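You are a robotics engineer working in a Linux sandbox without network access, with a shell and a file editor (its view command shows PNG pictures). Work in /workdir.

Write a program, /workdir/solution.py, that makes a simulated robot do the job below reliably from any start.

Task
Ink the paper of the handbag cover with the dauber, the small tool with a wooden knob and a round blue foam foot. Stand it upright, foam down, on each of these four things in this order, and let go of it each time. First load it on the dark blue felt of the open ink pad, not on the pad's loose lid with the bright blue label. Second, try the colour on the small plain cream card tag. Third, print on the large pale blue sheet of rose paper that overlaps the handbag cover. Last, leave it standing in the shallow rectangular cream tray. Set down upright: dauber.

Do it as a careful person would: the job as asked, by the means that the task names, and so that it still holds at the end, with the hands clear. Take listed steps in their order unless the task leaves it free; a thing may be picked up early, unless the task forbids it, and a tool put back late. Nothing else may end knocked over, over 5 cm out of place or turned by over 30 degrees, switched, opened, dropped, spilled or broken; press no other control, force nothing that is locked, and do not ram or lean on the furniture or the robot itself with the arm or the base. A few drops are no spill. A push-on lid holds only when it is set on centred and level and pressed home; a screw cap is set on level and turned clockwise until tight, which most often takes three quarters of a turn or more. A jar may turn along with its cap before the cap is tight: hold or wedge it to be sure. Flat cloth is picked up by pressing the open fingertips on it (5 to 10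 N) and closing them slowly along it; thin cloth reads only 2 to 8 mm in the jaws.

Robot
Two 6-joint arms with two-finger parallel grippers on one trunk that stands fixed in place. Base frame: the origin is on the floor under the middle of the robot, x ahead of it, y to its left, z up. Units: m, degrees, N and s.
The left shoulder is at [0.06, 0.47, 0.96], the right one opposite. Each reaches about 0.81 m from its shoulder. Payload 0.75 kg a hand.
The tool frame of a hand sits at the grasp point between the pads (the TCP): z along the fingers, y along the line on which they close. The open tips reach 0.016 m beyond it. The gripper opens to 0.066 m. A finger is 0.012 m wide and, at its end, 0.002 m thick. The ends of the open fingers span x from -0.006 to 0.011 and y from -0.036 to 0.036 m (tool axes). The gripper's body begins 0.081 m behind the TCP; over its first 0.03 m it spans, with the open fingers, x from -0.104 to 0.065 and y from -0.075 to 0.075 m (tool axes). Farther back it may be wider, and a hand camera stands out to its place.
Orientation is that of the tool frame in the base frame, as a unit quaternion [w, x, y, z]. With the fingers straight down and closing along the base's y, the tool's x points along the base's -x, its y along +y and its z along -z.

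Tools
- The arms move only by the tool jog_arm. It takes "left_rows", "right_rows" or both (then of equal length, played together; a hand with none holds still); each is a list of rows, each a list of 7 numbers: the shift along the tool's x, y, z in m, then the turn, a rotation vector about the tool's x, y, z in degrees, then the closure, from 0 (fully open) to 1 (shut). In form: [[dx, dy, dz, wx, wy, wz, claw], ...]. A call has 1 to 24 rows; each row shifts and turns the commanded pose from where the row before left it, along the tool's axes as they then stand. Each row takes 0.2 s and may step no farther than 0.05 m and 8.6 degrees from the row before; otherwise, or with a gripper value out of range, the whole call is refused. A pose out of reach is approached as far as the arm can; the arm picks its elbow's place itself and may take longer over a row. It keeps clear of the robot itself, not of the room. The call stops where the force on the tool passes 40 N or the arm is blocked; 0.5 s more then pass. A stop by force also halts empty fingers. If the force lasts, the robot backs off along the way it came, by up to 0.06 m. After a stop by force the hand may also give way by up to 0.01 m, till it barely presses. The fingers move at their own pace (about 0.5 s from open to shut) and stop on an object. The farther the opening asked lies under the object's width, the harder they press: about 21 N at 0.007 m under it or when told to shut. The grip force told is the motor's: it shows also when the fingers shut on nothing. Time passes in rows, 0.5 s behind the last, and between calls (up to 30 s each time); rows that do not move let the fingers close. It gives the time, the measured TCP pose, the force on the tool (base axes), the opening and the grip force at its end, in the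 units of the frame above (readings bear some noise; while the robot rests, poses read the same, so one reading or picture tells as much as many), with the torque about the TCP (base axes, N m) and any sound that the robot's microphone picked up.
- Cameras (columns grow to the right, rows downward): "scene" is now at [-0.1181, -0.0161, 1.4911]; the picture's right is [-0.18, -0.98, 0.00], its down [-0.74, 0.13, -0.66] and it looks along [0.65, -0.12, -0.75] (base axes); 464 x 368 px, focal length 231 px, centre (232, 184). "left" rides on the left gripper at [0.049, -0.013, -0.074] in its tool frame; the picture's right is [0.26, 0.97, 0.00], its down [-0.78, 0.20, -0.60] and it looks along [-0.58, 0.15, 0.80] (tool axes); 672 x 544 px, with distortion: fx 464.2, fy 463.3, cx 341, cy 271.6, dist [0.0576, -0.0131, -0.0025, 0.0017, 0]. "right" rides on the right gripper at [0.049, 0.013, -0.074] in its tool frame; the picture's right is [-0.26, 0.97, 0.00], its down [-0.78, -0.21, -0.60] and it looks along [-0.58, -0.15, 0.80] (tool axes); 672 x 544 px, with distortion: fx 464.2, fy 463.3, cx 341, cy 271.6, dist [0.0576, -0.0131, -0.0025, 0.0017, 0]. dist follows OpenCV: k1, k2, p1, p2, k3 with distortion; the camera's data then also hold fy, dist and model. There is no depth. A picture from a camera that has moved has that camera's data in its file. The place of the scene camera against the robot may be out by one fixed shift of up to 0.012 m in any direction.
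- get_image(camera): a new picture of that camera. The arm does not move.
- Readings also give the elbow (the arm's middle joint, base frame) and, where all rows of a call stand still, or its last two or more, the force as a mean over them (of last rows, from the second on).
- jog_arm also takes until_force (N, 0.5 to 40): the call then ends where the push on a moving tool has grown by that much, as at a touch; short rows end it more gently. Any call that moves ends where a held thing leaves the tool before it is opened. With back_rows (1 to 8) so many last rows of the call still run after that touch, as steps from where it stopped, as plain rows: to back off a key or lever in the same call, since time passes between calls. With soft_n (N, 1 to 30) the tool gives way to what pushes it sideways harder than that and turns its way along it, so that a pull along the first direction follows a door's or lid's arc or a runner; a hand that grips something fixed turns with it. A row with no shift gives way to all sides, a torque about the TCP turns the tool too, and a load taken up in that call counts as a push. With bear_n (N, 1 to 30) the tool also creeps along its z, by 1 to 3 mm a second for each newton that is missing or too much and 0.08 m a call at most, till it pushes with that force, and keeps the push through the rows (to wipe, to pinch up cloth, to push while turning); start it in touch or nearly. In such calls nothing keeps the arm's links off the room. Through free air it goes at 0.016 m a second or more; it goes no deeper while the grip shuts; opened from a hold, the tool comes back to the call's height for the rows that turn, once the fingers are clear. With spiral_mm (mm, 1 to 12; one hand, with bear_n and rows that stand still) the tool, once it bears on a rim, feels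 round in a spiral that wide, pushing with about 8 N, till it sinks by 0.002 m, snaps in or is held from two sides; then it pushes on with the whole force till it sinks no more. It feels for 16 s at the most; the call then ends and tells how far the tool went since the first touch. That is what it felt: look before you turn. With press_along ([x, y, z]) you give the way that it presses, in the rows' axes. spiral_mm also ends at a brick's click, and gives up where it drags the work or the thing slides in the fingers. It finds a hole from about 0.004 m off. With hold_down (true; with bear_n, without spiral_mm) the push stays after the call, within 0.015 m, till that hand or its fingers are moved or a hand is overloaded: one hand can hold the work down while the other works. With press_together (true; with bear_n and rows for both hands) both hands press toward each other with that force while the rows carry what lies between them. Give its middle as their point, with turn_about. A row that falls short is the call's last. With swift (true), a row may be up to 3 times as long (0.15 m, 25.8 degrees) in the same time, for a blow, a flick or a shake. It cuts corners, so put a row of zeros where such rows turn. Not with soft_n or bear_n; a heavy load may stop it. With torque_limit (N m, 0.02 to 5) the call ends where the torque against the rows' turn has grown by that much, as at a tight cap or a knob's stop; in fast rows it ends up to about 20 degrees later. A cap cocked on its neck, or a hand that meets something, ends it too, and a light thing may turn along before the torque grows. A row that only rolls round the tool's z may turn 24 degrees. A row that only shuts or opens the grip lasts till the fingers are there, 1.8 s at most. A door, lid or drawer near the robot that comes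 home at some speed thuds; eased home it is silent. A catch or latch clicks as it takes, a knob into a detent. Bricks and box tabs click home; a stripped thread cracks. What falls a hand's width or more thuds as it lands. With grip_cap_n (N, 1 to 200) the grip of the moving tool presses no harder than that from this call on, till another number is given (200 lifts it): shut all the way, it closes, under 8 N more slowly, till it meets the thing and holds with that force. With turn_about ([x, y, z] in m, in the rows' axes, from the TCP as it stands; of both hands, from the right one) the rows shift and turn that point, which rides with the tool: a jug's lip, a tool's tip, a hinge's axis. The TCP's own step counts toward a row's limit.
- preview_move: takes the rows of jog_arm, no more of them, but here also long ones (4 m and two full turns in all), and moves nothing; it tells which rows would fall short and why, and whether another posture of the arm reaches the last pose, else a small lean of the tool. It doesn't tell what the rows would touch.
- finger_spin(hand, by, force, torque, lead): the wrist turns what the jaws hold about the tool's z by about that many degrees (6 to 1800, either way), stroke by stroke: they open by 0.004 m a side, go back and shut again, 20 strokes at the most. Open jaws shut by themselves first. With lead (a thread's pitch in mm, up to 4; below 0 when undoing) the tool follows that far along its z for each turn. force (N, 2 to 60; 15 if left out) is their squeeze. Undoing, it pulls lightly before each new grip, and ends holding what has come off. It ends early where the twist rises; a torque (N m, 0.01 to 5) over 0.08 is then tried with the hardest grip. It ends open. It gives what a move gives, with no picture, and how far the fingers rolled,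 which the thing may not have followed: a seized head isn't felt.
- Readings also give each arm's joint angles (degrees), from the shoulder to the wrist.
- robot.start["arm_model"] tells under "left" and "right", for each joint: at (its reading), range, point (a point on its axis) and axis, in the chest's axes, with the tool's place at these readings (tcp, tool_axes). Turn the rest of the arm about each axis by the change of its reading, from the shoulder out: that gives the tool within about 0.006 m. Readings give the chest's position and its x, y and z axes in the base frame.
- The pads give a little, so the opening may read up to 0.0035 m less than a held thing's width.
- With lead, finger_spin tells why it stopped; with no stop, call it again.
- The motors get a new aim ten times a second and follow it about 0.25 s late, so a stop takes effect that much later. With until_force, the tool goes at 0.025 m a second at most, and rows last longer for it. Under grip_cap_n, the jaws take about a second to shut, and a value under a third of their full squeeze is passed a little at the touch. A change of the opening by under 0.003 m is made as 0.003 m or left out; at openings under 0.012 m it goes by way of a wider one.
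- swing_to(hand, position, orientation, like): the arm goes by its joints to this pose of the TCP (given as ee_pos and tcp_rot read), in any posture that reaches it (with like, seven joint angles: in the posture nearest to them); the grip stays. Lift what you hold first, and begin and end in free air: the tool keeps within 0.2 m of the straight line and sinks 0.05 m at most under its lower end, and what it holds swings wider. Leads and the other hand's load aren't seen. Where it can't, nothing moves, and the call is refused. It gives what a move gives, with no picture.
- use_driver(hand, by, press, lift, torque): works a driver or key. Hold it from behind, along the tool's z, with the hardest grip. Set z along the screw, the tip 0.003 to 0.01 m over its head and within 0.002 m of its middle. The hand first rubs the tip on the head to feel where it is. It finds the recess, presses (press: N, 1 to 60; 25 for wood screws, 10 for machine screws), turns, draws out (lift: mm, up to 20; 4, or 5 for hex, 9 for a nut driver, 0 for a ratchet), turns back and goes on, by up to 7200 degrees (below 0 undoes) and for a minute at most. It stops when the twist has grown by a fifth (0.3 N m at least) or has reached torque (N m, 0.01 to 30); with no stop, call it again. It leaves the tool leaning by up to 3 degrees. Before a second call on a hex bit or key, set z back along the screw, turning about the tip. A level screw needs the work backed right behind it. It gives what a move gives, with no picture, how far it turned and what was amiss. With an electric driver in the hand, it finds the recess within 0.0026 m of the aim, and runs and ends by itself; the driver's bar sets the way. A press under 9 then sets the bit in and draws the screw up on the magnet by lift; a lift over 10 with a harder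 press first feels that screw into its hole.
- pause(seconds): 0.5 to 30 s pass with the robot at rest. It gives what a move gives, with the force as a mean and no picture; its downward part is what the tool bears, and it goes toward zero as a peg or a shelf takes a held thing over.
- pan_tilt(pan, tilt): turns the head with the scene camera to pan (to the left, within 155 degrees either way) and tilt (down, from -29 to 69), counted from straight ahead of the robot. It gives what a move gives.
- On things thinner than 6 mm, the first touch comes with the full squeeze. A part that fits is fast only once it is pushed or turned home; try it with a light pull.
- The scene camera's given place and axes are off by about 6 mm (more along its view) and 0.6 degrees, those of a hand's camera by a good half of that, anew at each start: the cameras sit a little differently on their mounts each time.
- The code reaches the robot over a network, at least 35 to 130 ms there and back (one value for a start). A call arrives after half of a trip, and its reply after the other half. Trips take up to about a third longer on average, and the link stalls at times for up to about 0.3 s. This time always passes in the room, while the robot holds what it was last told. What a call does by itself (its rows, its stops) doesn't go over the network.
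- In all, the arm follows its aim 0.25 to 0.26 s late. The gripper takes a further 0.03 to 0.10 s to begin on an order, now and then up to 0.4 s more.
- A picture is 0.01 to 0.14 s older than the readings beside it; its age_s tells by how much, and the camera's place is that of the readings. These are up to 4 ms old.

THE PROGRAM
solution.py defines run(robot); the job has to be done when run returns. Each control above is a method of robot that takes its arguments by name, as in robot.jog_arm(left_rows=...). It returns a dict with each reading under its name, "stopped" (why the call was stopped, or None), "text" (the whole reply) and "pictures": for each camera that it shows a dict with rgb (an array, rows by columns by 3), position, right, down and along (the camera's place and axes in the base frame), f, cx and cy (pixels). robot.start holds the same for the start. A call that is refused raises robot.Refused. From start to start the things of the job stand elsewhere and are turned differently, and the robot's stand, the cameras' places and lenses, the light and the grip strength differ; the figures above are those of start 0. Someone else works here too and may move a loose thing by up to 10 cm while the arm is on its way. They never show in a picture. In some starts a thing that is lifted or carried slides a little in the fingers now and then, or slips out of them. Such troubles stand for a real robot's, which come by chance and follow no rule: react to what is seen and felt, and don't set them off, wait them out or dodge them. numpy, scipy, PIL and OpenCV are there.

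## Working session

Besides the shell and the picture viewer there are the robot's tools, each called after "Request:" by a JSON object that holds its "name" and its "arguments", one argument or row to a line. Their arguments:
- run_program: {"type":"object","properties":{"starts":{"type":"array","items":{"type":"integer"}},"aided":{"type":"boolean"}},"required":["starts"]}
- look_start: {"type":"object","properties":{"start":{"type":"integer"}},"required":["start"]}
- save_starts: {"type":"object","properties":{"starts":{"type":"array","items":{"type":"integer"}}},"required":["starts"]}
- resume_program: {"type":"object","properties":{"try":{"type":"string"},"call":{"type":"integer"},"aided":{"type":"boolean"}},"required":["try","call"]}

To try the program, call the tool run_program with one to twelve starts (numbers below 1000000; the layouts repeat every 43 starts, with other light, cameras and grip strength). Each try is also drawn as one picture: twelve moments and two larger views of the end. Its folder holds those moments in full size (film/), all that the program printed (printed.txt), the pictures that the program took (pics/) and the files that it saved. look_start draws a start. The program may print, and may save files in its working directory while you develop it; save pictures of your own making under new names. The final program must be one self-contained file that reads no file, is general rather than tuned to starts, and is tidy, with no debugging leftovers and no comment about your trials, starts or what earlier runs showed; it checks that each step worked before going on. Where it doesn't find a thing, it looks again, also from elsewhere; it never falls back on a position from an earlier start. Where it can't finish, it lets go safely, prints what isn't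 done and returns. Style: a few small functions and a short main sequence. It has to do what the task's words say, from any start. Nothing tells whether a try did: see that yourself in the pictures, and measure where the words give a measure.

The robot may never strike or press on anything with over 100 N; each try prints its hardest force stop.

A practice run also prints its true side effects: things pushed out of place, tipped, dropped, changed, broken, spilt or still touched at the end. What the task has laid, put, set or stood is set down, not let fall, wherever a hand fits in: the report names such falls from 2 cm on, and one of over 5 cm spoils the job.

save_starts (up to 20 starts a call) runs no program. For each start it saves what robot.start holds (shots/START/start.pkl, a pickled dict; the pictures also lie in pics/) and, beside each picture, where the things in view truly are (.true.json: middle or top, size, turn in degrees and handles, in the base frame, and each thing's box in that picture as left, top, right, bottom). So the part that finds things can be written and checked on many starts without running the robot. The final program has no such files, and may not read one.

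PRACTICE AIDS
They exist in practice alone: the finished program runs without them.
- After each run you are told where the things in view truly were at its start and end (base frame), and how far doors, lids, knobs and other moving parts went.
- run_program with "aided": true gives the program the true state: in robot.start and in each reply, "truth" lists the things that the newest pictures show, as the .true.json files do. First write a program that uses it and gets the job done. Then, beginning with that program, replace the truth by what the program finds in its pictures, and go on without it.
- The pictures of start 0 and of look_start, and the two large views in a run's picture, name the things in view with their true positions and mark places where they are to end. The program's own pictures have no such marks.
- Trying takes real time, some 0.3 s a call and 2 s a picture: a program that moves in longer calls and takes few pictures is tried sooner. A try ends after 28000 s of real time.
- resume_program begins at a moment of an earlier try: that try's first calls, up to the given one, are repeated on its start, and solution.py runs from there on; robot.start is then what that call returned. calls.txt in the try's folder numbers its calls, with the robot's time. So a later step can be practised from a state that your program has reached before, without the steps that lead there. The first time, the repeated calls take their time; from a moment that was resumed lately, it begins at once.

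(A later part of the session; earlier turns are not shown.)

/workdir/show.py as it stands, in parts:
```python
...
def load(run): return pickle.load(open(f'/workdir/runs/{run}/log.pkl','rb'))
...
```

Request:
{"name": "run_program", "arguments": {
  "starts": [44,46,48,69,70,71],
  "aided": true
}}

```text
start 44: the program ran to its end; ended at 248 s after 201 calls; force stops 0; side effects: none; picture: runs/017_start44/film.png
truly, at the start (base frame, m): ink dauber middle [0.677, -0.24, 0.783], turned 37.0 degrees; ink pad middle [0.419, -0.075, 0.756], turned -122.0 degrees; card tag middle [0.44, 0.22, 0.75], turned 34.0 degrees; rose paper middle [0.618, 0.147, 0.751], its own corners [[0.502, 0.203, 0.75], [0.527, 0.057, 0.75], [0.734, 0.092, 0.75], [0.709, 0.238, 0.751]], 100% lying open; scrap tray top [0.32, -0.33, 0.753], turned -84.0 degrees; scrap tray middle [0.32, -0.33, 0.762], turned 4.0 degrees; bone folder middle [0.535, -0.284, 0.753], turned -76.0 degrees; rubber stamp middle [0.64, -0.325, 0.763], turned -78.0 degrees; eraser middle [0.595, -0.405, 0.756], turned -20.0 degrees; brayer middle [0.597, -0.09, 0.753], turned -78.0 degrees; handbag cover middle [0.641, 0.175, 0.75], turned -80.0 degrees; handbag cover spine middle [0.63, 0.238, 0.751], turned to -0.4 degrees (shut 90.0, open 0.0); brayer roller middle [0.647, -0.079, 0.761], turned to 0.0 degrees (shut 0.0, open 360.0); card tag middle [0.565, -0.485, 0.75], turned -84.0 degrees; handbag cover back panel middle [0.619, 0.297, 0.757], turned to -7.8 degrees (shut 90.0, open 0.0)
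truly, at the end (base frame, m): ink dauber middle [0.324, -0.332, 0.787], turned 75.0 degrees; ink pad middle [0.419, -0.075, 0.756], turned -122.0 degrees; card tag middle [0.438, 0.222, 0.75], turned 34.0 degrees; rose paper middle [0.618, 0.148, 0.751], its own corners [[0.502, 0.203, 0.75], [0.528, 0.057, 0.75], [0.734, 0.093, 0.75], [0.709, 0.239, 0.751]], 100% lying open; scrap tray top [0.32, -0.33, 0.753], turned -84.0 degrees; scrap tray middle [0.32, -0.33, 0.762], turned 4.0 degrees; card tag middle [0.565, -0.485, 0.75], turned -84.0 degrees; card tag middle [0.56, -0.65, 0.75], turned -81.0 degrees; eraser middle [0.595, -0.405, 0.756], turned -20.0 degrees; bare handbag cover middle [0.58, 0.676, 0.75], turned -92.0 degrees; bone folder middle [0.535, -0.284, 0.753], turned -76.0 degrees; bare handbag cover spine middle [0.582, 0.74, 0.75], turned to 0.0 degrees (shut 90.0, open 0.0); emery board middle [0.675, 0.456, 0.751], turned -89.0 degrees; rubber stamp middle [0.64, -0.325, 0.763], turned -78.0 degrees; handbag cover back panel middle [0.619, 0.297, 0.757], turned to -7.9 degrees (shut 90.0, open 0.0); green card leaf middle [0.71, -0.522, 0.764], turned to 158.0 degrees (shut 180.0, open 0.0)
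truly, parts that move: handbag cover spine turns from 90 (shut) to 0 (open) degrees: -0.4 at the start, -0.4 to -0.3 on the way, -0.3 at the end; brayer roller turns from 0 (shut) to 360 (open) degrees: 0 at the start, 0 to 0 on the way, 0 at the end; handbag cover back panel turns from 90 (shut) to 0 (open) degrees: -7.8 at the start, -7.9 to -7.8 on the way, -7.9 at the end; handbag cover top strip turns from 90 (shut) to 0 (open) degrees: 97.9 at the start, 97.9 to 97.9 on the way, 97.9 at the end; bare handbag cover spine turns from 90 (shut) to 0 (open) degrees: 0 at the start, 0 to 0 on the way, 0 at the end; handbag cover flap turns from 90 (shut) to 0 (open) degrees: 90.3 at the start, 90.3 to 90.3 on the way, 90.3 at the end; green card leaf turns from 180 (shut) to 0 (open) degrees: 158 at the start, 158 to 158 on the way, 158 at the end; bare handbag cover back panel turns from 90 (shut) to 0 (open) degrees: 0 at the start, 0 to 0 on the way, 0 at the end
On the way to the paper: the paper is not where it was
Done
pad:1(0 -2 39) tag:1(3 1 33) paper:1(8 -1 33) tray:1(4 -2 25) t 247.9

start 46: the program ran to its end; ended at 253 s after 203 calls; force stops 0; side effects: none; picture: runs/017_start46/film.png
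truly, at the start (base frame, m): ink dauber middle [0.598, -0.25, 0.783], turned 0.0 degrees; ink pad middle [0.356, -0.072, 0.756], turned -158.0 degrees; card tag middle [0.318, 0.08, 0.75], turned -147.0 degrees; rose paper middle [0.518, 0.147, 0.751], its own corners [[0.402, 0.203, 0.75], [0.427, 0.057, 0.75], [0.634, 0.092, 0.75], [0.609, 0.238, 0.751]], 100% lying open; scrap tray top [0.269, -0.24, 0.753], turned 89.0 degrees; scrap tray middle [0.269, -0.24, 0.762], turned 177.0 degrees; bone folder middle [0.435, -0.284, 0.753], turned -76.0 degrees; rubber stamp middle [0.54, -0.325, 0.763], turned -78.0 degrees; brayer middle [0.497, -0.09, 0.753], turned -78.0 degrees; eraser middle [0.495, -0.405, 0.756], turned -20.0 degrees; brayer roller middle [0.547, -0.079, 0.761], turned to 0.0 degrees (shut 0.0, open 360.0); glue jar lid middle [0.61, -0.164, 0.756], turned -90.0 degrees; rubber stamp middle [0.605, -0.345, 0.763], turned -98.0 degrees; card tag middle [0.465, -0.485, 0.75], turned -84.0 degrees; pencil middle [0.607, -0.065, 0.754], turned -62.0 degrees; glue jar middle [0.675, -0.265, 0.787], turned -102.0 degrees
truly, at the end (base frame, m): ink dauber middle [0.27, -0.241, 0.787], turned 102.0 degrees; ink pad middle [0.356, -0.072, 0.756], turned -158.0 degrees; card tag middle [0.319, 0.08, 0.75], turned -147.0 degrees; rose paper middle [0.518, 0.147, 0.751], its own corners [[0.402, 0.203, 0.75], [0.427, 0.057, 0.75], [0.634, 0.092, 0.75], [0.609, 0.238, 0.751]], 100% lying open; scrap tray top [0.269, -0.24, 0.753], turned 89.0 degrees; card tag middle [0.465, -0.485, 0.75], turned -84.0 degrees; card tag middle [0.46, -0.65, 0.75], turned -81.0 degrees; eraser middle [0.495, -0.405, 0.756], turned -20.0 degrees; bare handbag cover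 middle [0.48, 0.676, 0.75], turned -92.0 degrees; emery board middle [0.575, 0.456, 0.751], turned -89.0 degrees; green card leaf middle [0.61, -0.522, 0.764], turned to 158.0 degrees (shut 180.0, open 0.0); folded card middle [0.61, -0.525, 0.75], turned -87.0 degrees; bare handbag cover spine middle [0.482, 0.74, 0.75], turned to 0.0 degrees (shut 90.0, open 0.0); bone folder middle [0.435, -0.284, 0.753], turned -76.0 degrees; rubber stamp middle [0.54, -0.325, 0.763], turned -78.0 degrees; handbag cover back panel middle [0.519, 0.297, 0.757], turned to -7.9 degrees (shut 90.0, open 0.0)
truly, parts that move: brayer roller turns from 0 (shut) to 360 (open) degrees: 0 at the start, 0 to 0 on the way, 0 at the end; bare handbag cover spine turns from 90 (shut) to 0 (open) degrees: 0 at the start, 0 to 0 on the way, 0 at the end; handbag cover back panel turns from 90 (shut) to 0 (open) degrees: -7.8 at the start, -7.9 to -7.8 on the way, -7.9 at the end; bare handbag cover back panel turns from 90 (shut) to 0 (open) degrees: 0 at the start, 0 to 0 on the way, 0 at the end; handbag cover spine turns from 90 (shut) to 0 (open) degrees: -0.4 at the start, -0.4 to -0.3 on the way, -0.3 at the end; green card leaf turns from 180 (shut) to 0 (open) degrees: 158 at the start, 158 to 158 on the way, 158 at the end; yellow card leaf turns from 180 (shut) to 0 (open) degrees: 158 at the start, 158 to 158 on the way, 158 at the end; handbag cover top strip turns from 90 (shut) to 0 (open) degrees: 97.9 at the start, 97.9 to 97.9 on the way, 97.9 at the end
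On the way to the pad: the dauber is not where it was
On the way to the tray: a place is out of reach
Done
pad:1(3 -3 39) tag:1(-3 -1 33) paper:1(-3 4 33) tray:1(1 -1 25) t 252.5

start 48: the program ran to its end; ended at 204 s after 172 calls; force stops 0; side effects: none; picture: runs/017_start48/film.png
truly, at the start (base frame, m): ink dauber middle [0.635, -0.314, 0.783], turned 168.0 degrees; ink pad middle [0.371, -0.132, 0.756], turned -43.0 degrees; card tag middle [0.4, 0.034, 0.75], turned 69.0 degrees; rose paper middle [0.568, 0.097, 0.751], its own corners [[0.452, 0.153, 0.75], [0.477, 0.007, 0.75], [0.684, 0.042, 0.75], [0.659, 0.188, 0.751]], 100% lying open; scrap tray top [0.264, -0.368, 0.753], turned -99.0 degrees; scrap tray middle [0.264, -0.368, 0.762], turned -11.0 degrees; bone folder middle [0.485, -0.334, 0.753], turned -76.0 degrees; eraser middle [0.545, -0.455, 0.756], turned -20.0 degrees; brayer middle [0.547, -0.14, 0.753], turned -77.0 degrees; handbag cover middle [0.591, 0.125, 0.75], turned -80.0 degrees; rubber stamp middle [0.59, -0.375, 0.763], turned -78.0 degrees; card tag middle [0.515, -0.535, 0.75], turned -84.0 degrees; brayer roller middle [0.597, -0.128, 0.761], turned to 0.0 degrees (shut 0.0, open 360.0); handbag cover spine middle [0.58, 0.188, 0.751], turned to -0.4 degrees (shut 90.0, open 0.0); handbag cover back panel middle [0.569, 0.247, 0.757], turned to -7.8 degrees (shut 90.0, open 0.0); rubber stamp middle [0.655, -0.395, 0.763], turned -98.0 degrees
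truly, at the end (base frame, m): ink dauber middle [0.267, -0.38, 0.787], turned -164.0 degrees; ink pad middle [0.371, -0.132, 0.756], turned -43.0 degrees; card tag middle [0.4, 0.035, 0.75], turned 69.0 degrees; rose paper middle [0.566, 0.098, 0.751], its own corners [[0.451, 0.154, 0.75], [0.475, 0.008, 0.75], [0.682, 0.042, 0.75], [0.658, 0.188, 0.751]], 100% lying open; scrap tray top [0.264, -0.368, 0.753], turned -99.0 degrees; card tag middle [0.515, -0.535, 0.75], turned -84.0 degrees; scrap tray middle [0.264, -0.368, 0.762], turned -11.0 degrees; eraser middle [0.545, -0.455, 0.756], turned -20.0 degrees; bare handbag cover middle [0.53, 0.626, 0.75], turned -92.0 degrees; bone folder middle [0.485, -0.334, 0.753], turned -76.0 degrees; card tag middle [0.51, -0.7, 0.75], turned -81.0 degrees; bare handbag cover spine middle [0.532, 0.69, 0.75], turned to 0.0 degrees (shut 90.0, open 0.0); rubber stamp middle [0.59, -0.375, 0.763], turned -78.0 degrees; green card leaf middle [0.66, -0.572, 0.764], turned to 158.0 degrees (shut 180.0, open 0.0); bare handbag cover back panel middle [0.534, 0.751, 0.75], turned to 0.0 degrees (shut 90.0, open 0.0); emery board middle [0.625, 0.406, 0.751], turned -89.0 degrees
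truly, parts that move: brayer roller turns from 0 (shut) to 360 (open) degrees: 0 at the start, 0 to 0 on the way, 0 at the end; handbag cover spine turns from 90 (shut) to 0 (open) degrees: -0.4 at the start, -0.4 to -0.4 on the way, -0.4 at the end; handbag cover back panel turns from 90 (shut) to 0 (open) degrees: -7.8 at the start, -7.8 to -7.8 on the way, -7.8 at the end; green card leaf turns from 180 (shut) to 0 (open) degrees: 158 at the start, 158 to 158 on the way, 158 at the end; bare handbag cover spine turns from 90 (shut) to 0 (open) degrees: 0 at the start, 0 to 0 on the way, 0 at the end; bare handbag cover back panel turns from 90 (shut) to 0 (open) degrees: 0 at the start, 0 to 0 on the way, 0 at the end
Done
pad:1(-4 3 39) tag:1(8 -5 33) paper:1(-9 1 33) tray:1(3 -12 25) t 204.2

start 69: the program ran to its end; ended at 253 s after 217 calls; force stops 0; side effects: none; picture: runs/017_start69/film.png
truly, at the start (base frame, m): ink dauber middle [0.601, -0.303, 0.783], turned -76.0 degrees; ink pad middle [0.369, -0.06, 0.756], turned 133.0 degrees; card tag middle [0.281, 0.083, 0.75], turned -124.0 degrees; rose paper middle [0.618, 0.097, 0.751], its own corners [[0.502, 0.153, 0.75], [0.527, 0.007, 0.75], [0.734, 0.042, 0.75], [0.709, 0.188, 0.751]], 100% lying open; scrap tray top [0.336, -0.313, 0.753], turned -153.0 degrees; handbag cover middle [0.641, 0.125, 0.75], turned -80.0 degrees; handbag cover spine middle [0.63, 0.188, 0.751], turned to -0.4 degrees (shut 90.0, open 0.0); brayer middle [0.597, -0.14, 0.753], turned -78.0 degrees; handbag cover back panel middle [0.619, 0.247, 0.757], turned to -7.8 degrees (shut 90.0, open 0.0); brayer roller middle [0.647, -0.129, 0.761], turned to 0.0 degrees (shut 0.0, open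 360.0); card tag middle [0.56, -0.7, 0.75], turned -81.0 degrees; scrap tray middle [0.336, -0.313, 0.762], turned -65.0 degrees; pencil middle [0.707, -0.115, 0.754], turned -62.0 degrees
truly, at the end (base frame, m): ink dauber middle [0.336, -0.315, 0.787], turned 6.0 degrees; ink pad middle [0.369, -0.06, 0.756], turned 133.0 degrees; card tag middle [0.279, 0.086, 0.75], turned -124.0 degrees; rose paper middle [0.618, 0.098, 0.751], its own corners [[0.503, 0.153, 0.75], [0.527, 0.007, 0.75], [0.734, 0.042, 0.75], [0.71, 0.188, 0.751]], 100% lying open; scrap tray top [0.336, -0.313, 0.753], turned -153.0 degrees; card tag middle [0.565, -0.535, 0.75], turned -84.0 degrees; scrap tray middle [0.336, -0.313, 0.762], turned -65.0 degrees; bare handbag cover middle [0.58, 0.626, 0.75], turned -92.0 degrees; bone folder middle [0.535, -0.334, 0.753], turned -76.0 degrees; card tag middle [0.56, -0.7, 0.75], turned -81.0 degrees; bare handbag cover spine middle [0.582, 0.69, 0.75], turned to 0.0 degrees (shut 90.0, open 0.0); rubber stamp middle [0.64, -0.375, 0.763], turned -78.0 degrees; bare handbag cover back panel middle [0.584, 0.75, 0.75], turned to 0.0 degrees (shut 90.0, open 0.0); emery board middle [0.675, 0.406, 0.751], turned -89.0 degrees; green card leaf middle [0.71, -0.572, 0.764], turned to 158.0 degrees (shut 180.0, open 0.0); rubber stamp middle [0.705, -0.395, 0.763], turned -98.0 degrees
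truly, parts that move: handbag cover spine turns from 90 (shut) to 0 (open) degrees: -0.4 at the start, -0.4 to -0.4 on the way, -0.4 at the end; handbag cover back panel turns from 90 (shut) to 0 (open) degrees: -7.8 at the start, -7.8 to -7.8 on the way, -7.8 at the end; brayer roller turns from 0 (shut) to 360 (open) degrees: 0 at the start, 0 to 0 on the way, 0 at the end; bare handbag cover spine turns from 90 (shut) to 0 (open) degrees: 0 at the start, 0 to 0 on the way, 0 at the end; green card leaf turns from 180 (shut) to 0 (open) degrees: 158 at the start, 158 to 158 on the way, 158 at the end; bare handbag cover back panel turns from 90 (shut) to 0 (open) degrees: 0 at the start, 0 to 0 on the way, 0 at the end
On the way to the pad: the dauber is not where it was
On the way to the paper: the paper is not where it was
Done
pad:1(10 -2 39) tag:1(2 -4 33) paper:1(-8 0 33) tray:1(0 -2 25) t 253.4

start 70: the program ran to its end; ended at 228 s after 187 calls; force stops 0; side effects: none; picture: runs/017_start70/film.png
truly, at the start (base frame, m): ink dauber middle [0.613, -0.247, 0.783], turned 69.0 degrees; ink pad middle [0.385, -0.053, 0.756], turned -125.0 degrees; card tag middle [0.354, 0.135, 0.75], turned 39.0 degrees; rose paper middle [0.568, 0.147, 0.751], its own corners [[0.452, 0.203, 0.75], [0.477, 0.057, 0.75], [0.684, 0.092, 0.75], [0.659, 0.238, 0.751]], 100% lying open; scrap tray top [0.345, -0.332, 0.753], turned -150.0 degrees; scrap tray middle [0.345, -0.332, 0.762], turned -62.0 degrees; bone folder middle [0.485, -0.284, 0.753], turned -76.0 degrees; handbag cover middle [0.591, 0.175, 0.75], turned -80.0 degrees; handbag cover spine middle [0.58, 0.238, 0.751], turned to -0.4 degrees (shut 90.0, open 0.0); brayer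 middle [0.547, -0.09, 0.753], turned -78.0 degrees; handbag cover back panel middle [0.569, 0.297, 0.757], turned to -7.8 degrees (shut 90.0, open 0.0); brayer roller middle [0.597, -0.079, 0.761], turned to 0.0 degrees (shut 0.0, open 360.0); rubber stamp middle [0.59, -0.325, 0.763], turned -78.0 degrees; eraser middle [0.545, -0.405, 0.756], turned -20.0 degrees; pencil middle [0.657, -0.065, 0.754], turned -62.0 degrees; card tag middle [0.515, -0.485, 0.75], turned -84.0 degrees
truly, at the end (base frame, m): ink dauber middle [0.343, -0.329, 0.787], turned 112.0 degrees; ink pad middle [0.385, -0.053, 0.756], turned -125.0 degrees; card tag middle [0.355, 0.136, 0.75], turned 39.0 degrees; rose paper middle [0.586, 0.155, 0.751], its own corners [[0.466, 0.199, 0.75], [0.504, 0.056, 0.75], [0.707, 0.111, 0.75], [0.669, 0.254, 0.751]], 100% lying open; scrap tray top [0.346, -0.331, 0.753], turned -150.0 degrees; card tag middle [0.515, -0.485, 0.75], turned -84.0 degrees; scrap tray middle [0.346, -0.331, 0.762], turned -62.0 degrees; card tag middle [0.51, -0.65, 0.75], turned -81.0 degrees; bare handbag cover middle [0.53, 0.676, 0.75], turned -92.0 degrees; emery board middle [0.625, 0.456, 0.751], turned -89.0 degrees; bone folder middle [0.485, -0.284, 0.753], turned -76.0 degrees; bare handbag cover spine middle [0.532, 0.74, 0.75], turned to 0.0 degrees (shut 90.0, open 0.0); green card leaf middle [0.66, -0.522, 0.764], turned to 158.0 degrees (shut 180.0, open 0.0); rubber stamp middle [0.59, -0.325, 0.763], turned -78.0 degrees; handbag cover back panel middle [0.569, 0.297, 0.757], turned to -7.9 degrees (shut 90.0, open 0.0); yellow card leaf middle [0.665, -0.647, 0.764], turned to 158.0 degrees (shut 180.0, open 0.0)
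truly, parts that move: handbag cover spine turns from 90 (shut) to 0 (open) degrees: -0.4 at the start, -0.4 to -0.3 on the way, -0.3 at the end; handbag cover back panel turns from 90 (shut) to 0 (open) degrees: -7.8 at the start, -7.9 to -7.8 on the way, -7.9 at the end; brayer roller turns from 0 (shut) to 360 (open) degrees: 0 at the start, 0 to 0 on the way, 0 at the end; bare handbag cover spine turns from 90 (shut) to 0 (open) degrees: 0 at the start, 0 to 0 on the way, 0 at the end; bare handbag cover back panel turns from 90 (shut) to 0 (open) degrees: 0 at the start, 0 to 0 on the way, 0 at the end; green card leaf turns from 180 (shut) to 0 (open) degrees: 158 at the start, 158 to 158 on the way, 158 at the end; yellow card leaf turns from 180 (shut) to 0 (open) degrees: 158 at the start, 158 to 158 on the way, 158 at the end
On the way to the pad: the dauber is not where it was
Done
pad:1(-1 2 39) tag:1(2 6 33) paper:1(-20 -5 33) tray:1(-3 2 25) t 227.8

start 71: the program ran to its end; ended at 197 s after 162 calls; force stops 0; side effects: none; picture: runs/017_start71/film.png
truly, at the start (base frame, m): ink dauber middle [0.498, -0.218, 0.783], turned 109.0 degrees; ink pad middle [0.354, -0.025, 0.756], turned 9.0 degrees; card tag middle [0.317, 0.155, 0.75], turned -156.0 degrees; rose paper middle [0.518, 0.147, 0.751], its own corners [[0.402, 0.203, 0.75], [0.427, 0.057, 0.75], [0.634, 0.092, 0.75], [0.609, 0.238, 0.751]], 100% lying open; scrap tray top [0.324, -0.357, 0.753], turned -36.0 degrees; bone folder middle [0.435, -0.284, 0.753], turned -76.0 degrees; scrap tray middle [0.324, -0.357, 0.762], turned 52.0 degrees; brayer middle [0.497, -0.09, 0.753], turned -77.0 degrees; rubber stamp middle [0.54, -0.325, 0.763], turned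 -78.0 degrees; brayer roller middle [0.547, -0.078, 0.761], turned to 0.0 degrees (shut 0.0, open 360.0); eraser middle [0.495, -0.405, 0.756], turned -20.0 degrees; glue jar lid middle [0.61, -0.163, 0.756], turned -90.0 degrees; rubber stamp middle [0.605, -0.345, 0.763], turned -98.0 degrees; pencil middle [0.607, -0.064, 0.754], turned -62.0 degrees; glue jar middle [0.675, -0.265, 0.787], turned -102.0 degrees; card tag middle [0.465, -0.485, 0.75], turned -84.0 degrees
truly, at the end (base frame, m): ink dauber middle [0.319, -0.36, 0.787], turned 157.0 degrees; ink pad middle [0.354, -0.025, 0.756], turned 9.0 degrees; card tag middle [0.317, 0.155, 0.75], turned -156.0 degrees; rose paper middle [0.518, 0.147, 0.751], its own corners [[0.402, 0.203, 0.75], [0.427, 0.057, 0.75], [0.634, 0.092, 0.75], [0.609, 0.238, 0.751]], 100% lying open; scrap tray top [0.324, -0.357, 0.753], turned -36.0 degrees; card tag middle [0.465, -0.485, 0.75], turned -84.0 degrees; scrap tray middle [0.324, -0.357, 0.762], turned 52.0 degrees; card tag middle [0.46, -0.65, 0.75], turned -81.0 degrees; eraser middle [0.495, -0.405, 0.756], turned -20.0 degrees; bare handbag cover middle [0.48, 0.676, 0.75], turned -92.0 degrees; emery board middle [0.575, 0.456, 0.751], turned -89.0 degrees; green card leaf middle [0.61, -0.522, 0.764], turned to 158.0 degrees (shut 180.0, open 0.0); folded card middle [0.61, -0.525, 0.75], turned -87.0 degrees; bone folder middle [0.435, -0.284, 0.753], turned -76.0 degrees; rubber stamp middle [0.54, -0.325, 0.763], turned -78.0 degrees; bare handbag cover spine middle [0.482, 0.74, 0.75], turned to 0.0 degrees (shut 90.0, open 0.0)
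truly, parts that move: brayer roller turns from 0 (shut) to 360 (open) degrees: 0 at the start, 0 to 0 on the way, 0 at the end; bare handbag cover spine turns from 90 (shut) to 0 (open) degrees: 0 at the start, 0 to 0 on the way, 0 at the end; handbag cover back panel turns from 90 (shut) to 0 (open) degrees: -7.8 at the start, -7.8 to -7.8 on the way, -7.8 at the end; handbag cover spine turns from 90 (shut) to 0 (open) degrees: -0.4 at the start, -0.4 to -0.3 on the way, -0.3 at the end; green card leaf turns from 180 (shut) to 0 (open) degrees: 158 at the start, 158 to 158 on the way, 158 at the end; yellow card leaf turns from 180 (shut) to 0 (open) degrees: 158 at the start, 158 to 158 on the way, 158 at the end
Done
pad:1(1 2 39) tag:1(-3 -2 33) paper:1(1 -6 33) tray:1(-5 -3 25) t 197.2
```

```bash
cd /workdir; cp tmp/core_v4.py solution.py; cp core.py tmp/core_v9.py
awk '/>> carry  paper/{f=1} f; /RESULT paper/{exit}' runs/017_start70/out.txt | cut -c1-150 | sed 's/ \[[-0-9. ]*\]$//' | tail -32; python - <<'E'
import show,numpy as np
L=show.load('017_start70'); last=None
for i,e in enumerate(L):
    t=[x for x in e[2] or [] if x['name']=='rose paper' and 'centre' in x]
    if t and (last is None or np.linalg.norm(np.array(t[0]['centre'])-last)>.001): last=np.array(t[0]['centre']); print(i,e[0],last)
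E
awk '/RESULT paper/{f=1} f' runs/017_start70/out.txt | cut -c1-150 | sed 's/ \[[-0-9. ]*\]$//' | head -22
```

```text
 130.6 >> carry  paper
 133.0    left move (553 98 848) at (554 100 847) err (0 3 -1) F [-18.6  10.9   1.6] w 0.0195
 133.0 PIC 23 left true dauber ('(556 101 835)', 0)
 133.0    find_spot  paper (579 55 751) 0.140 0.280 0.105 -> None
 133.0    find_spot  paper (579 55 751) 0.030 0.150 0.105 -> None
 134.6    left move (517 157 848) at (516 157 844) err (-1 -0 -4) F [ 17.1 -10.1  -5.3] w 0.0195
 134.6 PIC 24 left true dauber ('(517 158 832)', 1)
 134.6    find_spot  paper (579 55 751) 0.140 0.280 0.105 -> [(572 146 751) 0.105]
 136.0    left move (541 185 848) at (544 182 856) err (3 -4 8) F [ 0.3 -1.1 -6. ] w 0.0195
 136.0 PIC 25 left true dauber ('(547 182 844)', 1)
 136.0    find_spot  paper (572 146 751) 0.140 0.280 0.105 -> [(572 152 751) 0.175]
 136.0 >> line_up  paper [(572 152 751) 0.175]
 137.7    left move (570 153 848) at (567 154 843) err (-3 1 -5) F [-19.5   9.2   0.8] w 0.0195
 138.5    left move (570 153 848) at (570 152 849) err (0 -1 1) F [ -2.1   1.4 -10.2] w 0.0195
 138.5 PIC 26 left true dauber ('(572 153 837)', 0)
 138.5    find_spot  paper (572 152 751) 0.015 -0.030 0.175 -> [(572 152 751) 0.175]
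 139.9    left move (570 153 829) at (565 153 825) err (-5 0 -4) F [ 4.9 -2.1  4.9] w 0.0195
 140.7    left move (570 153 829) at (570 152 828) err (-1 -1 -1) F [-15.8   7.9   4.5] w 0.0195
 140.7 PIC 27 left true dauber ('(571 152 816)', 0)
 140.7    find_spot  paper (572 152 751) 0.015 -0.030 0.175 -> [(572 152 751) 0.175]
 140.7 >> set_down  (570 153 801) .
 141.8    left move (570 153 826) at (570 153 825) err (-1 -0 -1) F [ 4.8 -2.   5.6] w 0.0195
 142.8    left move (570 153 815) at (568 154 813) err (-2 1 -2) F [ 3.2 -1.1  6.2] w 0.0195
 150.8    left lower_to_touch 0.801 at (570 153 796) err  F [-11.7   6.4  12.5] w 0.0195 
 153.1    left grip 0.050 at (570 152 796) err  F [ 3.  -2.7  0.5] w 0.0496 
 155.3    left move (554 173 893) at (555 172 895) err (1 -1 2) F [17.4 -9.4 -6.2] w 0.0496
 155.3 >> stands_on  paper
 155.3 PIC 28 left true dauber ('(566 150 784)', 0)
 155.3    dauber_fits  (570 153 796) 0.040 False -> [0.922 [(569 151 796) (-18 2 1000)]]
 155.3    find_spot  paper (570 151 743) 0.050 0.350 -> [(590 155 743) 0.209]
 155.3 RESULT paper True (-20 -5 33) 0
0 scene [0.568 0.147 0.751]
28 left [0.586 0.155 0.751]
 155.3 RESULT paper True (-20 -5 33) 0
 155.3 >> stand_on  tray
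 155.3 >> try_step  tray
 155.3 MOVED tray (426 -295 753)
 155.3 >> plan  (426 -295 753)
 155.3 >> pick  <function Job.try_step.<locals>.<lambda> at 0x7fdbef903c40>
 157.6    left grip 0.050 at (554 173 895) err  F [10.2 -6.1 -5.7] w 0.0496 
 158.4    left move (553 171 893) at (553 173 893) err (0 2 -0) F [-7.8  4.6  1.3] w 0.0496
 158.4 PIC 29 left true dauber ('(566 150 784)', 0)
 158.4    dauber_fits  (569 151 796) 0.150 False -> [0.927 [(569 151 795) (-12 -2 1000)]]
 159.8    left move (553 171 832) at (553 171 833) err (0 -0 1) F [ 3.8 -1.7  5.4] w 0.0496
 159.8 PIC 30 left true dauber ('(566 150 784)', 0)
 159.8    dauber_fits  (569 151 795) 0.150 False -> [0.921 [(568 149 797) (-13 -6 1000)]]
 161.7    left move (568 149 797) at (566 149 796) err (-2 -1 -0) F [-13.5   8.7   6.5] w 0.0496
 163.1    left grip 0 at (567 148 797) err  F [-14.9   8.8   5.1] w 0.0195 
 164.7    left move (567 148 848) at (567 148 844) err (0 -1 -4) F [ -2.7   0.4 -10.1] w 0.0195
 164.7 PIC 31 scene true dauber ('(567 150 832)', 1)
 164.7    find_room  -> (328 40 750)
 164.7 >> set_down  (327 41 803) .
 165.6    left move (567 148 848) at (568 148 848) err (0 0 -1) F [-0.1  0.4 -9.7] w 0.0195
 168.4    left move (327 41 848) at (334 42 853) err (6 0 5) F [ 11.6 -13.   -7. ] w 0.0195
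 169.6    left move (327 41 828) at (322 43 823) err (-5 2 -4) F [ 2.5 -0.7  5.2] w 0.0195
```

```bash
cd /workdir; wc core.py; sed -n 1,330p core.py
```

```text
  640  3577 30718 core.py
"""Stand the dauber on the ink pad, the tag, the rose paper and in the tray, in that order."""
from collections import namedtuple
from contextlib import suppress

import cv2
import numpy as np
from scipy.optimize import minimize
from scipy.spatial.transform import Rotation

UP = np.array([0.0, 0.0, 1.0])
TABLE = 0.75
KNOB = 0.053
CARRY = TABLE + KNOB + 0.045
MIDDLE = np.array([0.38, 0.0, TABLE])
SWEEP = [np.array([x, y, TABLE]) for y in (-0.27, -0.09, 0.09, 0.27, 0.45, -0.45) for x in (0.33, 0.5, 0.66)]
LEANS = (35, 42, 49)
POSES = ((False, TABLE + KNOB), (True, TABLE + 0.013))  # whether the dauber lies, and its knob's height
RING = np.array([[np.cos(a), np.sin(a), 0] for a in np.radians(np.arange(0, 360, 10))])
# The dauber's parts as (height over the sole, radius).
WOOD = np.array([[6, 16.2], [12, 16.2], [17, 6.8], [29, 6.2], [47, 11.6], [57, 12.6], [66, 6.5]]) / 1000
FOAM = np.array([[2, 14]]) / 1000
# Corners of a finger in tool axes; y counts from its inner face.
FINGER = np.array([[-6, 0, 17], [11, 0, 17], [11, 5, 17], [24, 45, -35], [-50, 0, -40], [28, 0, -45], [-30, 50, -40]]) / 1000

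# sides: the outline, as its distance from the middle (mm) in eight directions;
# rim, floor: the heights of that outline and of the standing surface;
# low, high: bounds on log(red / green), log(green) and log(blue / green), counted from the table's.
Kind = namedtuple("Kind", "sides rim floor low high")
KINDS = {
    "pad": Kind((44, 41, 39, 41, 44, 33, 39, 33), 0.012, 0.012, (-2.0, -1.5, 0.80), (-0.52, -0.03, 2.0)),
    "tag": Kind((45, 49, 25, 49) * 2, 0.000, 0.000, (-0.32, -0.45, 0.46), (-0.08, 0.85, 0.78)),
    "paper": Kind((105, 126, 74, 126) * 2, 0.001, 0.001, (-0.62, -0.25, 0.66), (-0.20, 2.00, 1.15)),
    "tray": Kind((65, 72, 45, 72) * 2, 0.025, 0.003, (-0.36, -0.65, 0.46), (-0.08, 2.00, 0.85)),
}
Spot = namedtuple("Spot", "pos angle")
Dauber = namedtuple("Dauber", "knob axis")


class Trouble(Exception):
    """A step did not work out."""


def first(findings, complaint):
    for finding in findings:
        if finding is not None:
            return finding
    raise Trouble(complaint)


def turn(vector):
    return cv2.Rodrigues(np.asarray(vector, float))[0]


def turn_between(one, other):
    return Rotation.from_matrix(other @ one.T).as_rotvec()


def apart(one, other):
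    return np.linalg.norm((one - other)[..., :2], axis=-1)


def at_height(pos, height):
    return np.r_[pos[:2], height]


def across(vector):
    return np.linalg.svd(vector[None])[2][1:]


def level(vector):
    return at_height(vector, 0) / np.hypot(*vector[:2])


# ---------------------------------------------------------------- seeing

class View:
    """An undistorted picture, with its colours measured against the table's."""

    def __init__(self, picture, arm=None):
        self.origin, self.focal = np.array(picture["position"]), picture["f"]
        lens = np.array([[self.focal, 0, picture["cx"]], [0, picture.get("fy", self.focal), picture["cy"]], [0, 0, 1]])
        self.matrix = lens @ np.array([picture["right"], picture["down"], picture["along"]])
        rgb = cv2.undistort(picture["rgb"], lens, np.array(picture.get("dist", [0.0] * 5)))
        red, green, blue = cv2.split(np.log(cv2.GaussianBlur(rgb.astype(np.float32), (0, 0), self.focal / 500) + 6))
        self.tint = np.dstack([red - green, green, blue - green])
        ochre = self.within((0.05, 0, -3), (0.6, 9, -0.6))
        self.tint -= np.median(self.tint[ochre], axis=0) if ochre.any() else 0
        self.table = self.within((-0.2, -1.0, -0.5), (0.3, 1.0, 0.2))
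        self.unlike_wood = np.minimum(np.abs(self.tint[..., 2] - 0.38), 0.7)
        self.unlike_wood[~self.within((-0.8, -0.55, -9), (0.3, 9, 9))] = 0.5
        self.hidden = (rgb.max(axis=2) == 0).astype(np.uint8)
        if arm:
            for side in (1, -1):
                self.hide(arm.pos + (FINGER + [0, arm.width / 2, 0]) * [1, side, 1] @ arm.axes.T)
            if arm.holding():
                self.hide(arm.pos + 0.015 * RING)
        grid = level_grid(MIDDLE, 0.45, 0.004)
        self.table_edge = grid[0, self.sample(self.table, grid).sum(axis=0) > 4, 0].min(initial=np.inf)

    def within(self, low, high):
        return np.all((self.tint > low) & (self.tint < high), axis=2)

    def project(self, points):
        pixels = (points - self.origin) @ self.matrix.T
        return pixels[..., :2] / np.maximum(pixels[..., 2:], 1e-3)

    def hide(self, points):
        cv2.fillConvexPoly(self.hidden, cv2.convexHull(self.project(points.reshape(-1, 3)).astype(np.int32)), 1)

    def sample(self, mask, points):
        shown = (mask & (self.hidden == 0)).astype(np.float32)
        return cv2.remap(shown, self.project(points).astype(np.float32), None, cv2.INTER_LINEAR)


def level_grid(centre, radius, step):
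    x, y = np.meshgrid(*[np.arange(-int(radius / step), int(radius / step) + 1) * step] * 2)
    return centre + np.dstack([x, y, 0 * x])


def beyond(offsets, kind, angle):
    """How far offsets from a turned thing's middle lie outside its outline."""
    normals = angle + np.radians(np.arange(0, 360, 45))
    return (offsets[..., :2] @ [np.cos(normals), np.sin(normals)] - np.array(kind.sides) / 1000).max(axis=-1)


def find_spot(view, name, near, radius, least, angle=None):
    """Match a thing's outline to its colour, with table round it, within a radius of a place."""
    kind, step = KINDS[name], 0.001 + radius / 150
    half = max(kind.sides) / 1000 + 0.018
    grid = level_grid(near + UP * (kind.rim - kind.floor), radius + half, step)
    table = view.sample(view.table, grid)
    thing = view.sample(view.within(kind.low, kind.high), grid) * (grid[..., 0] > view.table_edge)
    prior = np.where(apart(grid, near) < radius, -0.15 * np.tanh(apart(grid, near) / 0.1), -np.inf)
    matches = []
    for angle in np.radians(np.arange(0, 360, 6)) if angle is None else angle + np.radians(np.arange(-8, 9, 4)):
        outside = beyond(level_grid(0, half, step), kind, angle)
        inner = np.clip(0.2 - outside / 0.006, 0, 1)
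        around = 1.0 * ((outside > 0.004) & (outside < 0.014))
        score = cv2.filter2D(thing - 2 * table, -1, inner) + cv2.filter2D(0.4 * table - 3 * thing, -1, around)
        score /= inner.sum()
        at = np.unravel_index((score + prior).argmax(), score.shape)
        matches.append((score[at] + prior[at], score[at], Spot(at_height(grid[at], near[2]), angle)))
    _, score, spot = max(matches, key=lambda match: match[0])
    return spot if score > least else None


def find_room(view):
    """A bare place on the table that both hands reach, well away from everything."""
    step = 0.004
    grid = level_grid(MIDDLE, 0.2, step)
    room = step * cv2.distanceTransform((view.sample(view.table, grid) > 0.5).astype(np.uint8), cv2.DIST_L2, 5)
    rank = np.where(apart(grid, MIDDLE) < 0.12, np.minimum(room, 0.06) - 0.1 * apart(grid, MIDDLE), -1)
    at = np.unravel_index(rank.argmax(), rank.shape)
    if room[at] < 0.03:
        raise Trouble("there is no room on the table")
    return grid[at]


def lies(dauber):
    return dauber.axis[2] < 0.5


def rings(dauber, part=WOOD):
    """The circles that bound a part of the dauber, one for each corner of its profile."""
    circle = RING[:, :2] @ across(dauber.axis)
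    return dauber.knob + (part[:, :1, None] - KNOB) * dauber.axis + part[:, 1:, None] * circle


def fit_dauber(view, guess):
    """Slide and tilt the dauber's outline onto the wood's edges; gives how well it fits, and the pose."""
    middle = guess.knob - 0.015 * guess.axis
    zoom = np.linalg.norm(middle - view.origin) / view.focal / 0.0004
    shift = 128 - zoom * view.project(middle)
    patch, light = (cv2.warpAffine(image, np.c_[zoom * np.eye(2), shift], (256, 256), borderValue=0.4)
                    for image in (view.unlike_wood, view.tint[..., 1]))
    ray = (guess.knob - view.origin) / (guess.knob - view.origin)[2]
    tilts = across(guess.axis)

    def pose(x):
        return Dauber(guess.knob + 0.004 * np.r_[x[:2], 0] + 0.008 * x[2] * ray, turn(0.07 * x[3:] @ tilts) @ guess.axis)

    def outline(x):
        mask = np.zeros(patch.shape, np.uint8)
        pixels = ((zoom * view.project(rings(pose(x))) + shift) * 16).astype(np.int32)
        for k in range(len(pixels) - 1):
            cv2.fillConvexPoly(mask, cv2.convexHull(pixels[k:k + 2].reshape(-1, 2)), 1, shift=4)
        return mask

    def climb(x, evidence):
        return minimize(lambda x: 0.004 * x[2:] @ x[2:] - cv2.sumElems(evidence * outline(x))[0], x, method="Nelder-Mead",
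                        options={"initial_simplex": np.vstack([x, x + np.eye(5)]), "xatol": 0.05, "fatol": 0.001}).x

    def edges(width):
        return (cv2.GaussianBlur(patch, (0, 0), width) - patch) / 50 / width

    def quality(x):
        mask = outline(x)
        rim = mask > cv2.erode(mask, None)
        if not rim.any():
            return 0
        inward, *rises = (np.array(np.gradient(cv2.GaussianBlur(image, (0, 0), width)))[:, rim] for image, width in
                          ((mask.astype(np.float32), 2), (-patch / 0.06, blur / 3), (light / 0.12, blur / 3)))
        square = [np.clip((rise * inward).sum(axis=0) / (np.hypot(*inward) * np.hypot(*rise) + 1e-9), 0, 1) for rise in rises]
        crisp = np.max([np.minimum(np.hypot(*rise) * blur, 1) * cosine ** 8 for rise, cosine in zip(rises, square)], axis=0)
        return crisp.mean() * (patch[mask > 0] < 0.19).mean() - 0.01 * x[2:] @ x[2:]

    blur = max(3.0, 1.5 * zoom)
    area = np.clip((0.19 - patch) / 0.06, -1, 1) / 6000
    x = max((climb(climb(np.zeros(5), rough), edges(blur)) for rough in (area, edges(2 * blur))), key=quality)
    blue_foot = view.sample(view.tint[..., 2] > 0.75, rings(pose(x), FOAM)).mean()
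    return quality(x) + 0.35 * blue_foot * lies(guess), pose(x)


def dauber_fits(view, near, radius, lying):
    """Fits to the knob-sized patches of wood within a radius of a place, the best first."""
    step, wood = 0.002, view.unlike_wood < 0.17
    grid = level_grid(near, radius + 0.02, step)
    seen = view.sample(wood, grid)
    blob = cv2.GaussianBlur(seen, (0, 0), 0.006 / step) - cv2.GaussianBlur(seen, (0, 0), 0.018 / step)
    peaks = (blob == cv2.dilate(blob, np.ones((9, 9)))) & (blob > 0.12) & (apart(grid, near) < radius)
    fits = []
    for knob in grid[peaks][np.argsort(-blob[peaks])[:int(3 + 40 * radius)]]:
        guesses = [Dauber(knob, axis) for axis in (0.997 * RING - 0.075 * UP if lying else [UP])]
        fits.append(fit_dauber(view, max(guesses, key=lambda guess: view.sample(wood, rings(guess)).sum())))
    return sorted(fits, key=lambda fit: -fit[0])


def find_dauber(view, near, radius, lying=False):
    return next((dauber for quality, dauber in dauber_fits(view, near, radius, lying) if quality > 0.6), None)


# ---------------------------------------------------------------- moving

def tool_axes(heading, lean):
    """Fingers leaning toward a heading (degrees); the camera is on top for a positive lean."""
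    return turn(UP * np.radians(heading)) @ turn([0, -np.radians(lean), 0]) @ np.diag([1.0, -1.0, -1.0])


def along(dauber, offset):
    """Tool axes that lean toward a lying dauber's foot, or so many degrees aside."""
    return tool_axes(np.degrees(np.arctan2(-dauber.axis[1], -dauber.axis[0])) + offset, 30)


class Arm:
    def __init__(self, robot, name):
        self.robot, self.name = robot, name
        self.side = 1 if name == "right" else -1
        self.model = {key: np.array(value, float) for key, value in robot.start["arm_model"][name].items()}
        self.chest = np.array(robot.start["chest position"])
        self.shoulder = self.chest + self.model["point"][1]
        self.home = np.array([0.36, -0.52 * self.side, 1.0])
        self.lag = np.zeros((2, 7))
        self.closure = 0.0
        self.read(robot.start)
        self.aim = self.pos, self.axes

    def read(self, reply):
        self.pos = np.array(reply[self.name + "_ee_pos"])
        self.axes = Rotation.from_quat(np.roll(reply[self.name + "_tcp_rot"], -1)).as_matrix()
        self.joints = np.array(reply[self.name + "_joint angles"])
        self.force = np.array(reply[self.name + "_force"])
        self.width = reply[self.name + "_gripper_width"]

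    def holding(self):
        return self.closure == 1 and self.width > 0.007

    def forward(self, joints):
        """Tool position, tool axes and Jacobian (per degree) at these joint angles."""
        spin, shift, hinges, pivots = np.eye(3), self.chest, [], []
        for axis, point, angle in zip(self.model["axis"], self.model["point"], joints - self.model["at"]):
            hinges.append(spin @ axis)
            pivots.append(shift + spin @ point)
            spin = spin @ turn(axis * np.radians(angle))
            shift = pivots[-1] - spin @ point
        pos = shift + spin @ self.model["tcp"]
        jacobian = np.radians(np.hstack([np.cross(hinges, pos - np.array(pivots)), hinges]).T)
        return pos, spin @ self.model["tool_axes"].T, jacobian

    def inverse(self, pos, axes, joints):
        """The joint angles near the given ones that reach a pose, or None."""
        for _ in range(40):
            at, facing, jacobian = self.forward(joints)
            miss = np.r_[pos - at, turn_between(facing, axes)]
            if np.abs(miss).max() < 1e-4:
                low, high = self.model["range"].T
                return joints if np.all((joints > low - 0.1) & (joints < high + 0.1)) else None
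            step = np.linalg.lstsq(jacobian, miss, rcond=1e-6)[0]
            joints = joints + step / max(1, np.abs(step).max() / 15)
        return None

    def posture(self, pos, axes):
        """Elbow-up joint angles for a pose, or None."""
        wrist = pos - 0.2 * axes[:, 2] - self.shoulder
        bearing = np.arctan2(wrist[1], wrist[0])
        bend = 2 * np.degrees(np.arccos(min(np.linalg.norm(wrist) / 0.606, 1)))
        pitch = bend / 2 - np.degrees(np.arctan2(wrist[2], np.hypot(*wrist[:2])))
        forearm = turn(UP * bearing) @ turn([0, np.radians(pitch), 0])
        a, b, c = Rotation.from_matrix(forearm.T @ axes @ turn([0, -np.pi / 2, 0])).as_euler("XYX", degrees=True)
        guess = [self.side * np.degrees(bearing), 78.7 + pitch - bend, 0, bend + 11.3, self.side * a, b, self.side * c]
        return self.inverse(pos, axes, np.array(guess)) if bend > 10 else None

    def facing(self, pos, lean):
        """Tool axes for work at a place: turned inward, the more so the nearer it is."""
        dx, dy = pos[:2] - self.shoulder[:2]
        inward = np.interp(np.hypot(dx, dy), [0.25, 0.6], [70, 20])
        return tool_axes(np.degrees(np.arctan2(dy, dx)) + self.side * inward, lean)

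    def reaches(self, place, lean):
        pos = at_height(place, CARRY) + 0.02 * level(place - self.shoulder)
        return self.posture(pos, self.facing(pos, lean)) is not None

    def reaches_low(self, place, axes):
        """Whether the hand can work right down at a place, its wrist clear of the robot's stand."""
        margins = (place + 0.01 * level(place - self.shoulder), place + 0.02 * level(axes[:, 2]) + 0.1 * UP)
        return place[0] - 0.3 * axes[0, 2] > 0.2 and all(self.posture(pos, axes) is not None for pos in margins)

    def swing(self, pos, axes):
        """Go to a pose by turning each joint evenly."""
        goal = first([self.posture(pos, axes)], "a place is out of reach")
        count = int(np.abs(goal - self.joints).sum() / 8) + 2
        self.play([self.forward(joints)[:2] for joints in np.linspace(self.joints, goal, count)[1:]])

    def play(self, aims):
        rows = []
        for pos, axes in aims:
            at, facing = self.aim
            shift, spin = pos - at, turn_between(facing, axes)
            count = int(max(np.linalg.norm(shift) / 0.048, np.linalg.norm(spin) / 0.145)) + 1
            for k in range(count):
                here = turn(spin * k / count) @ facing
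```

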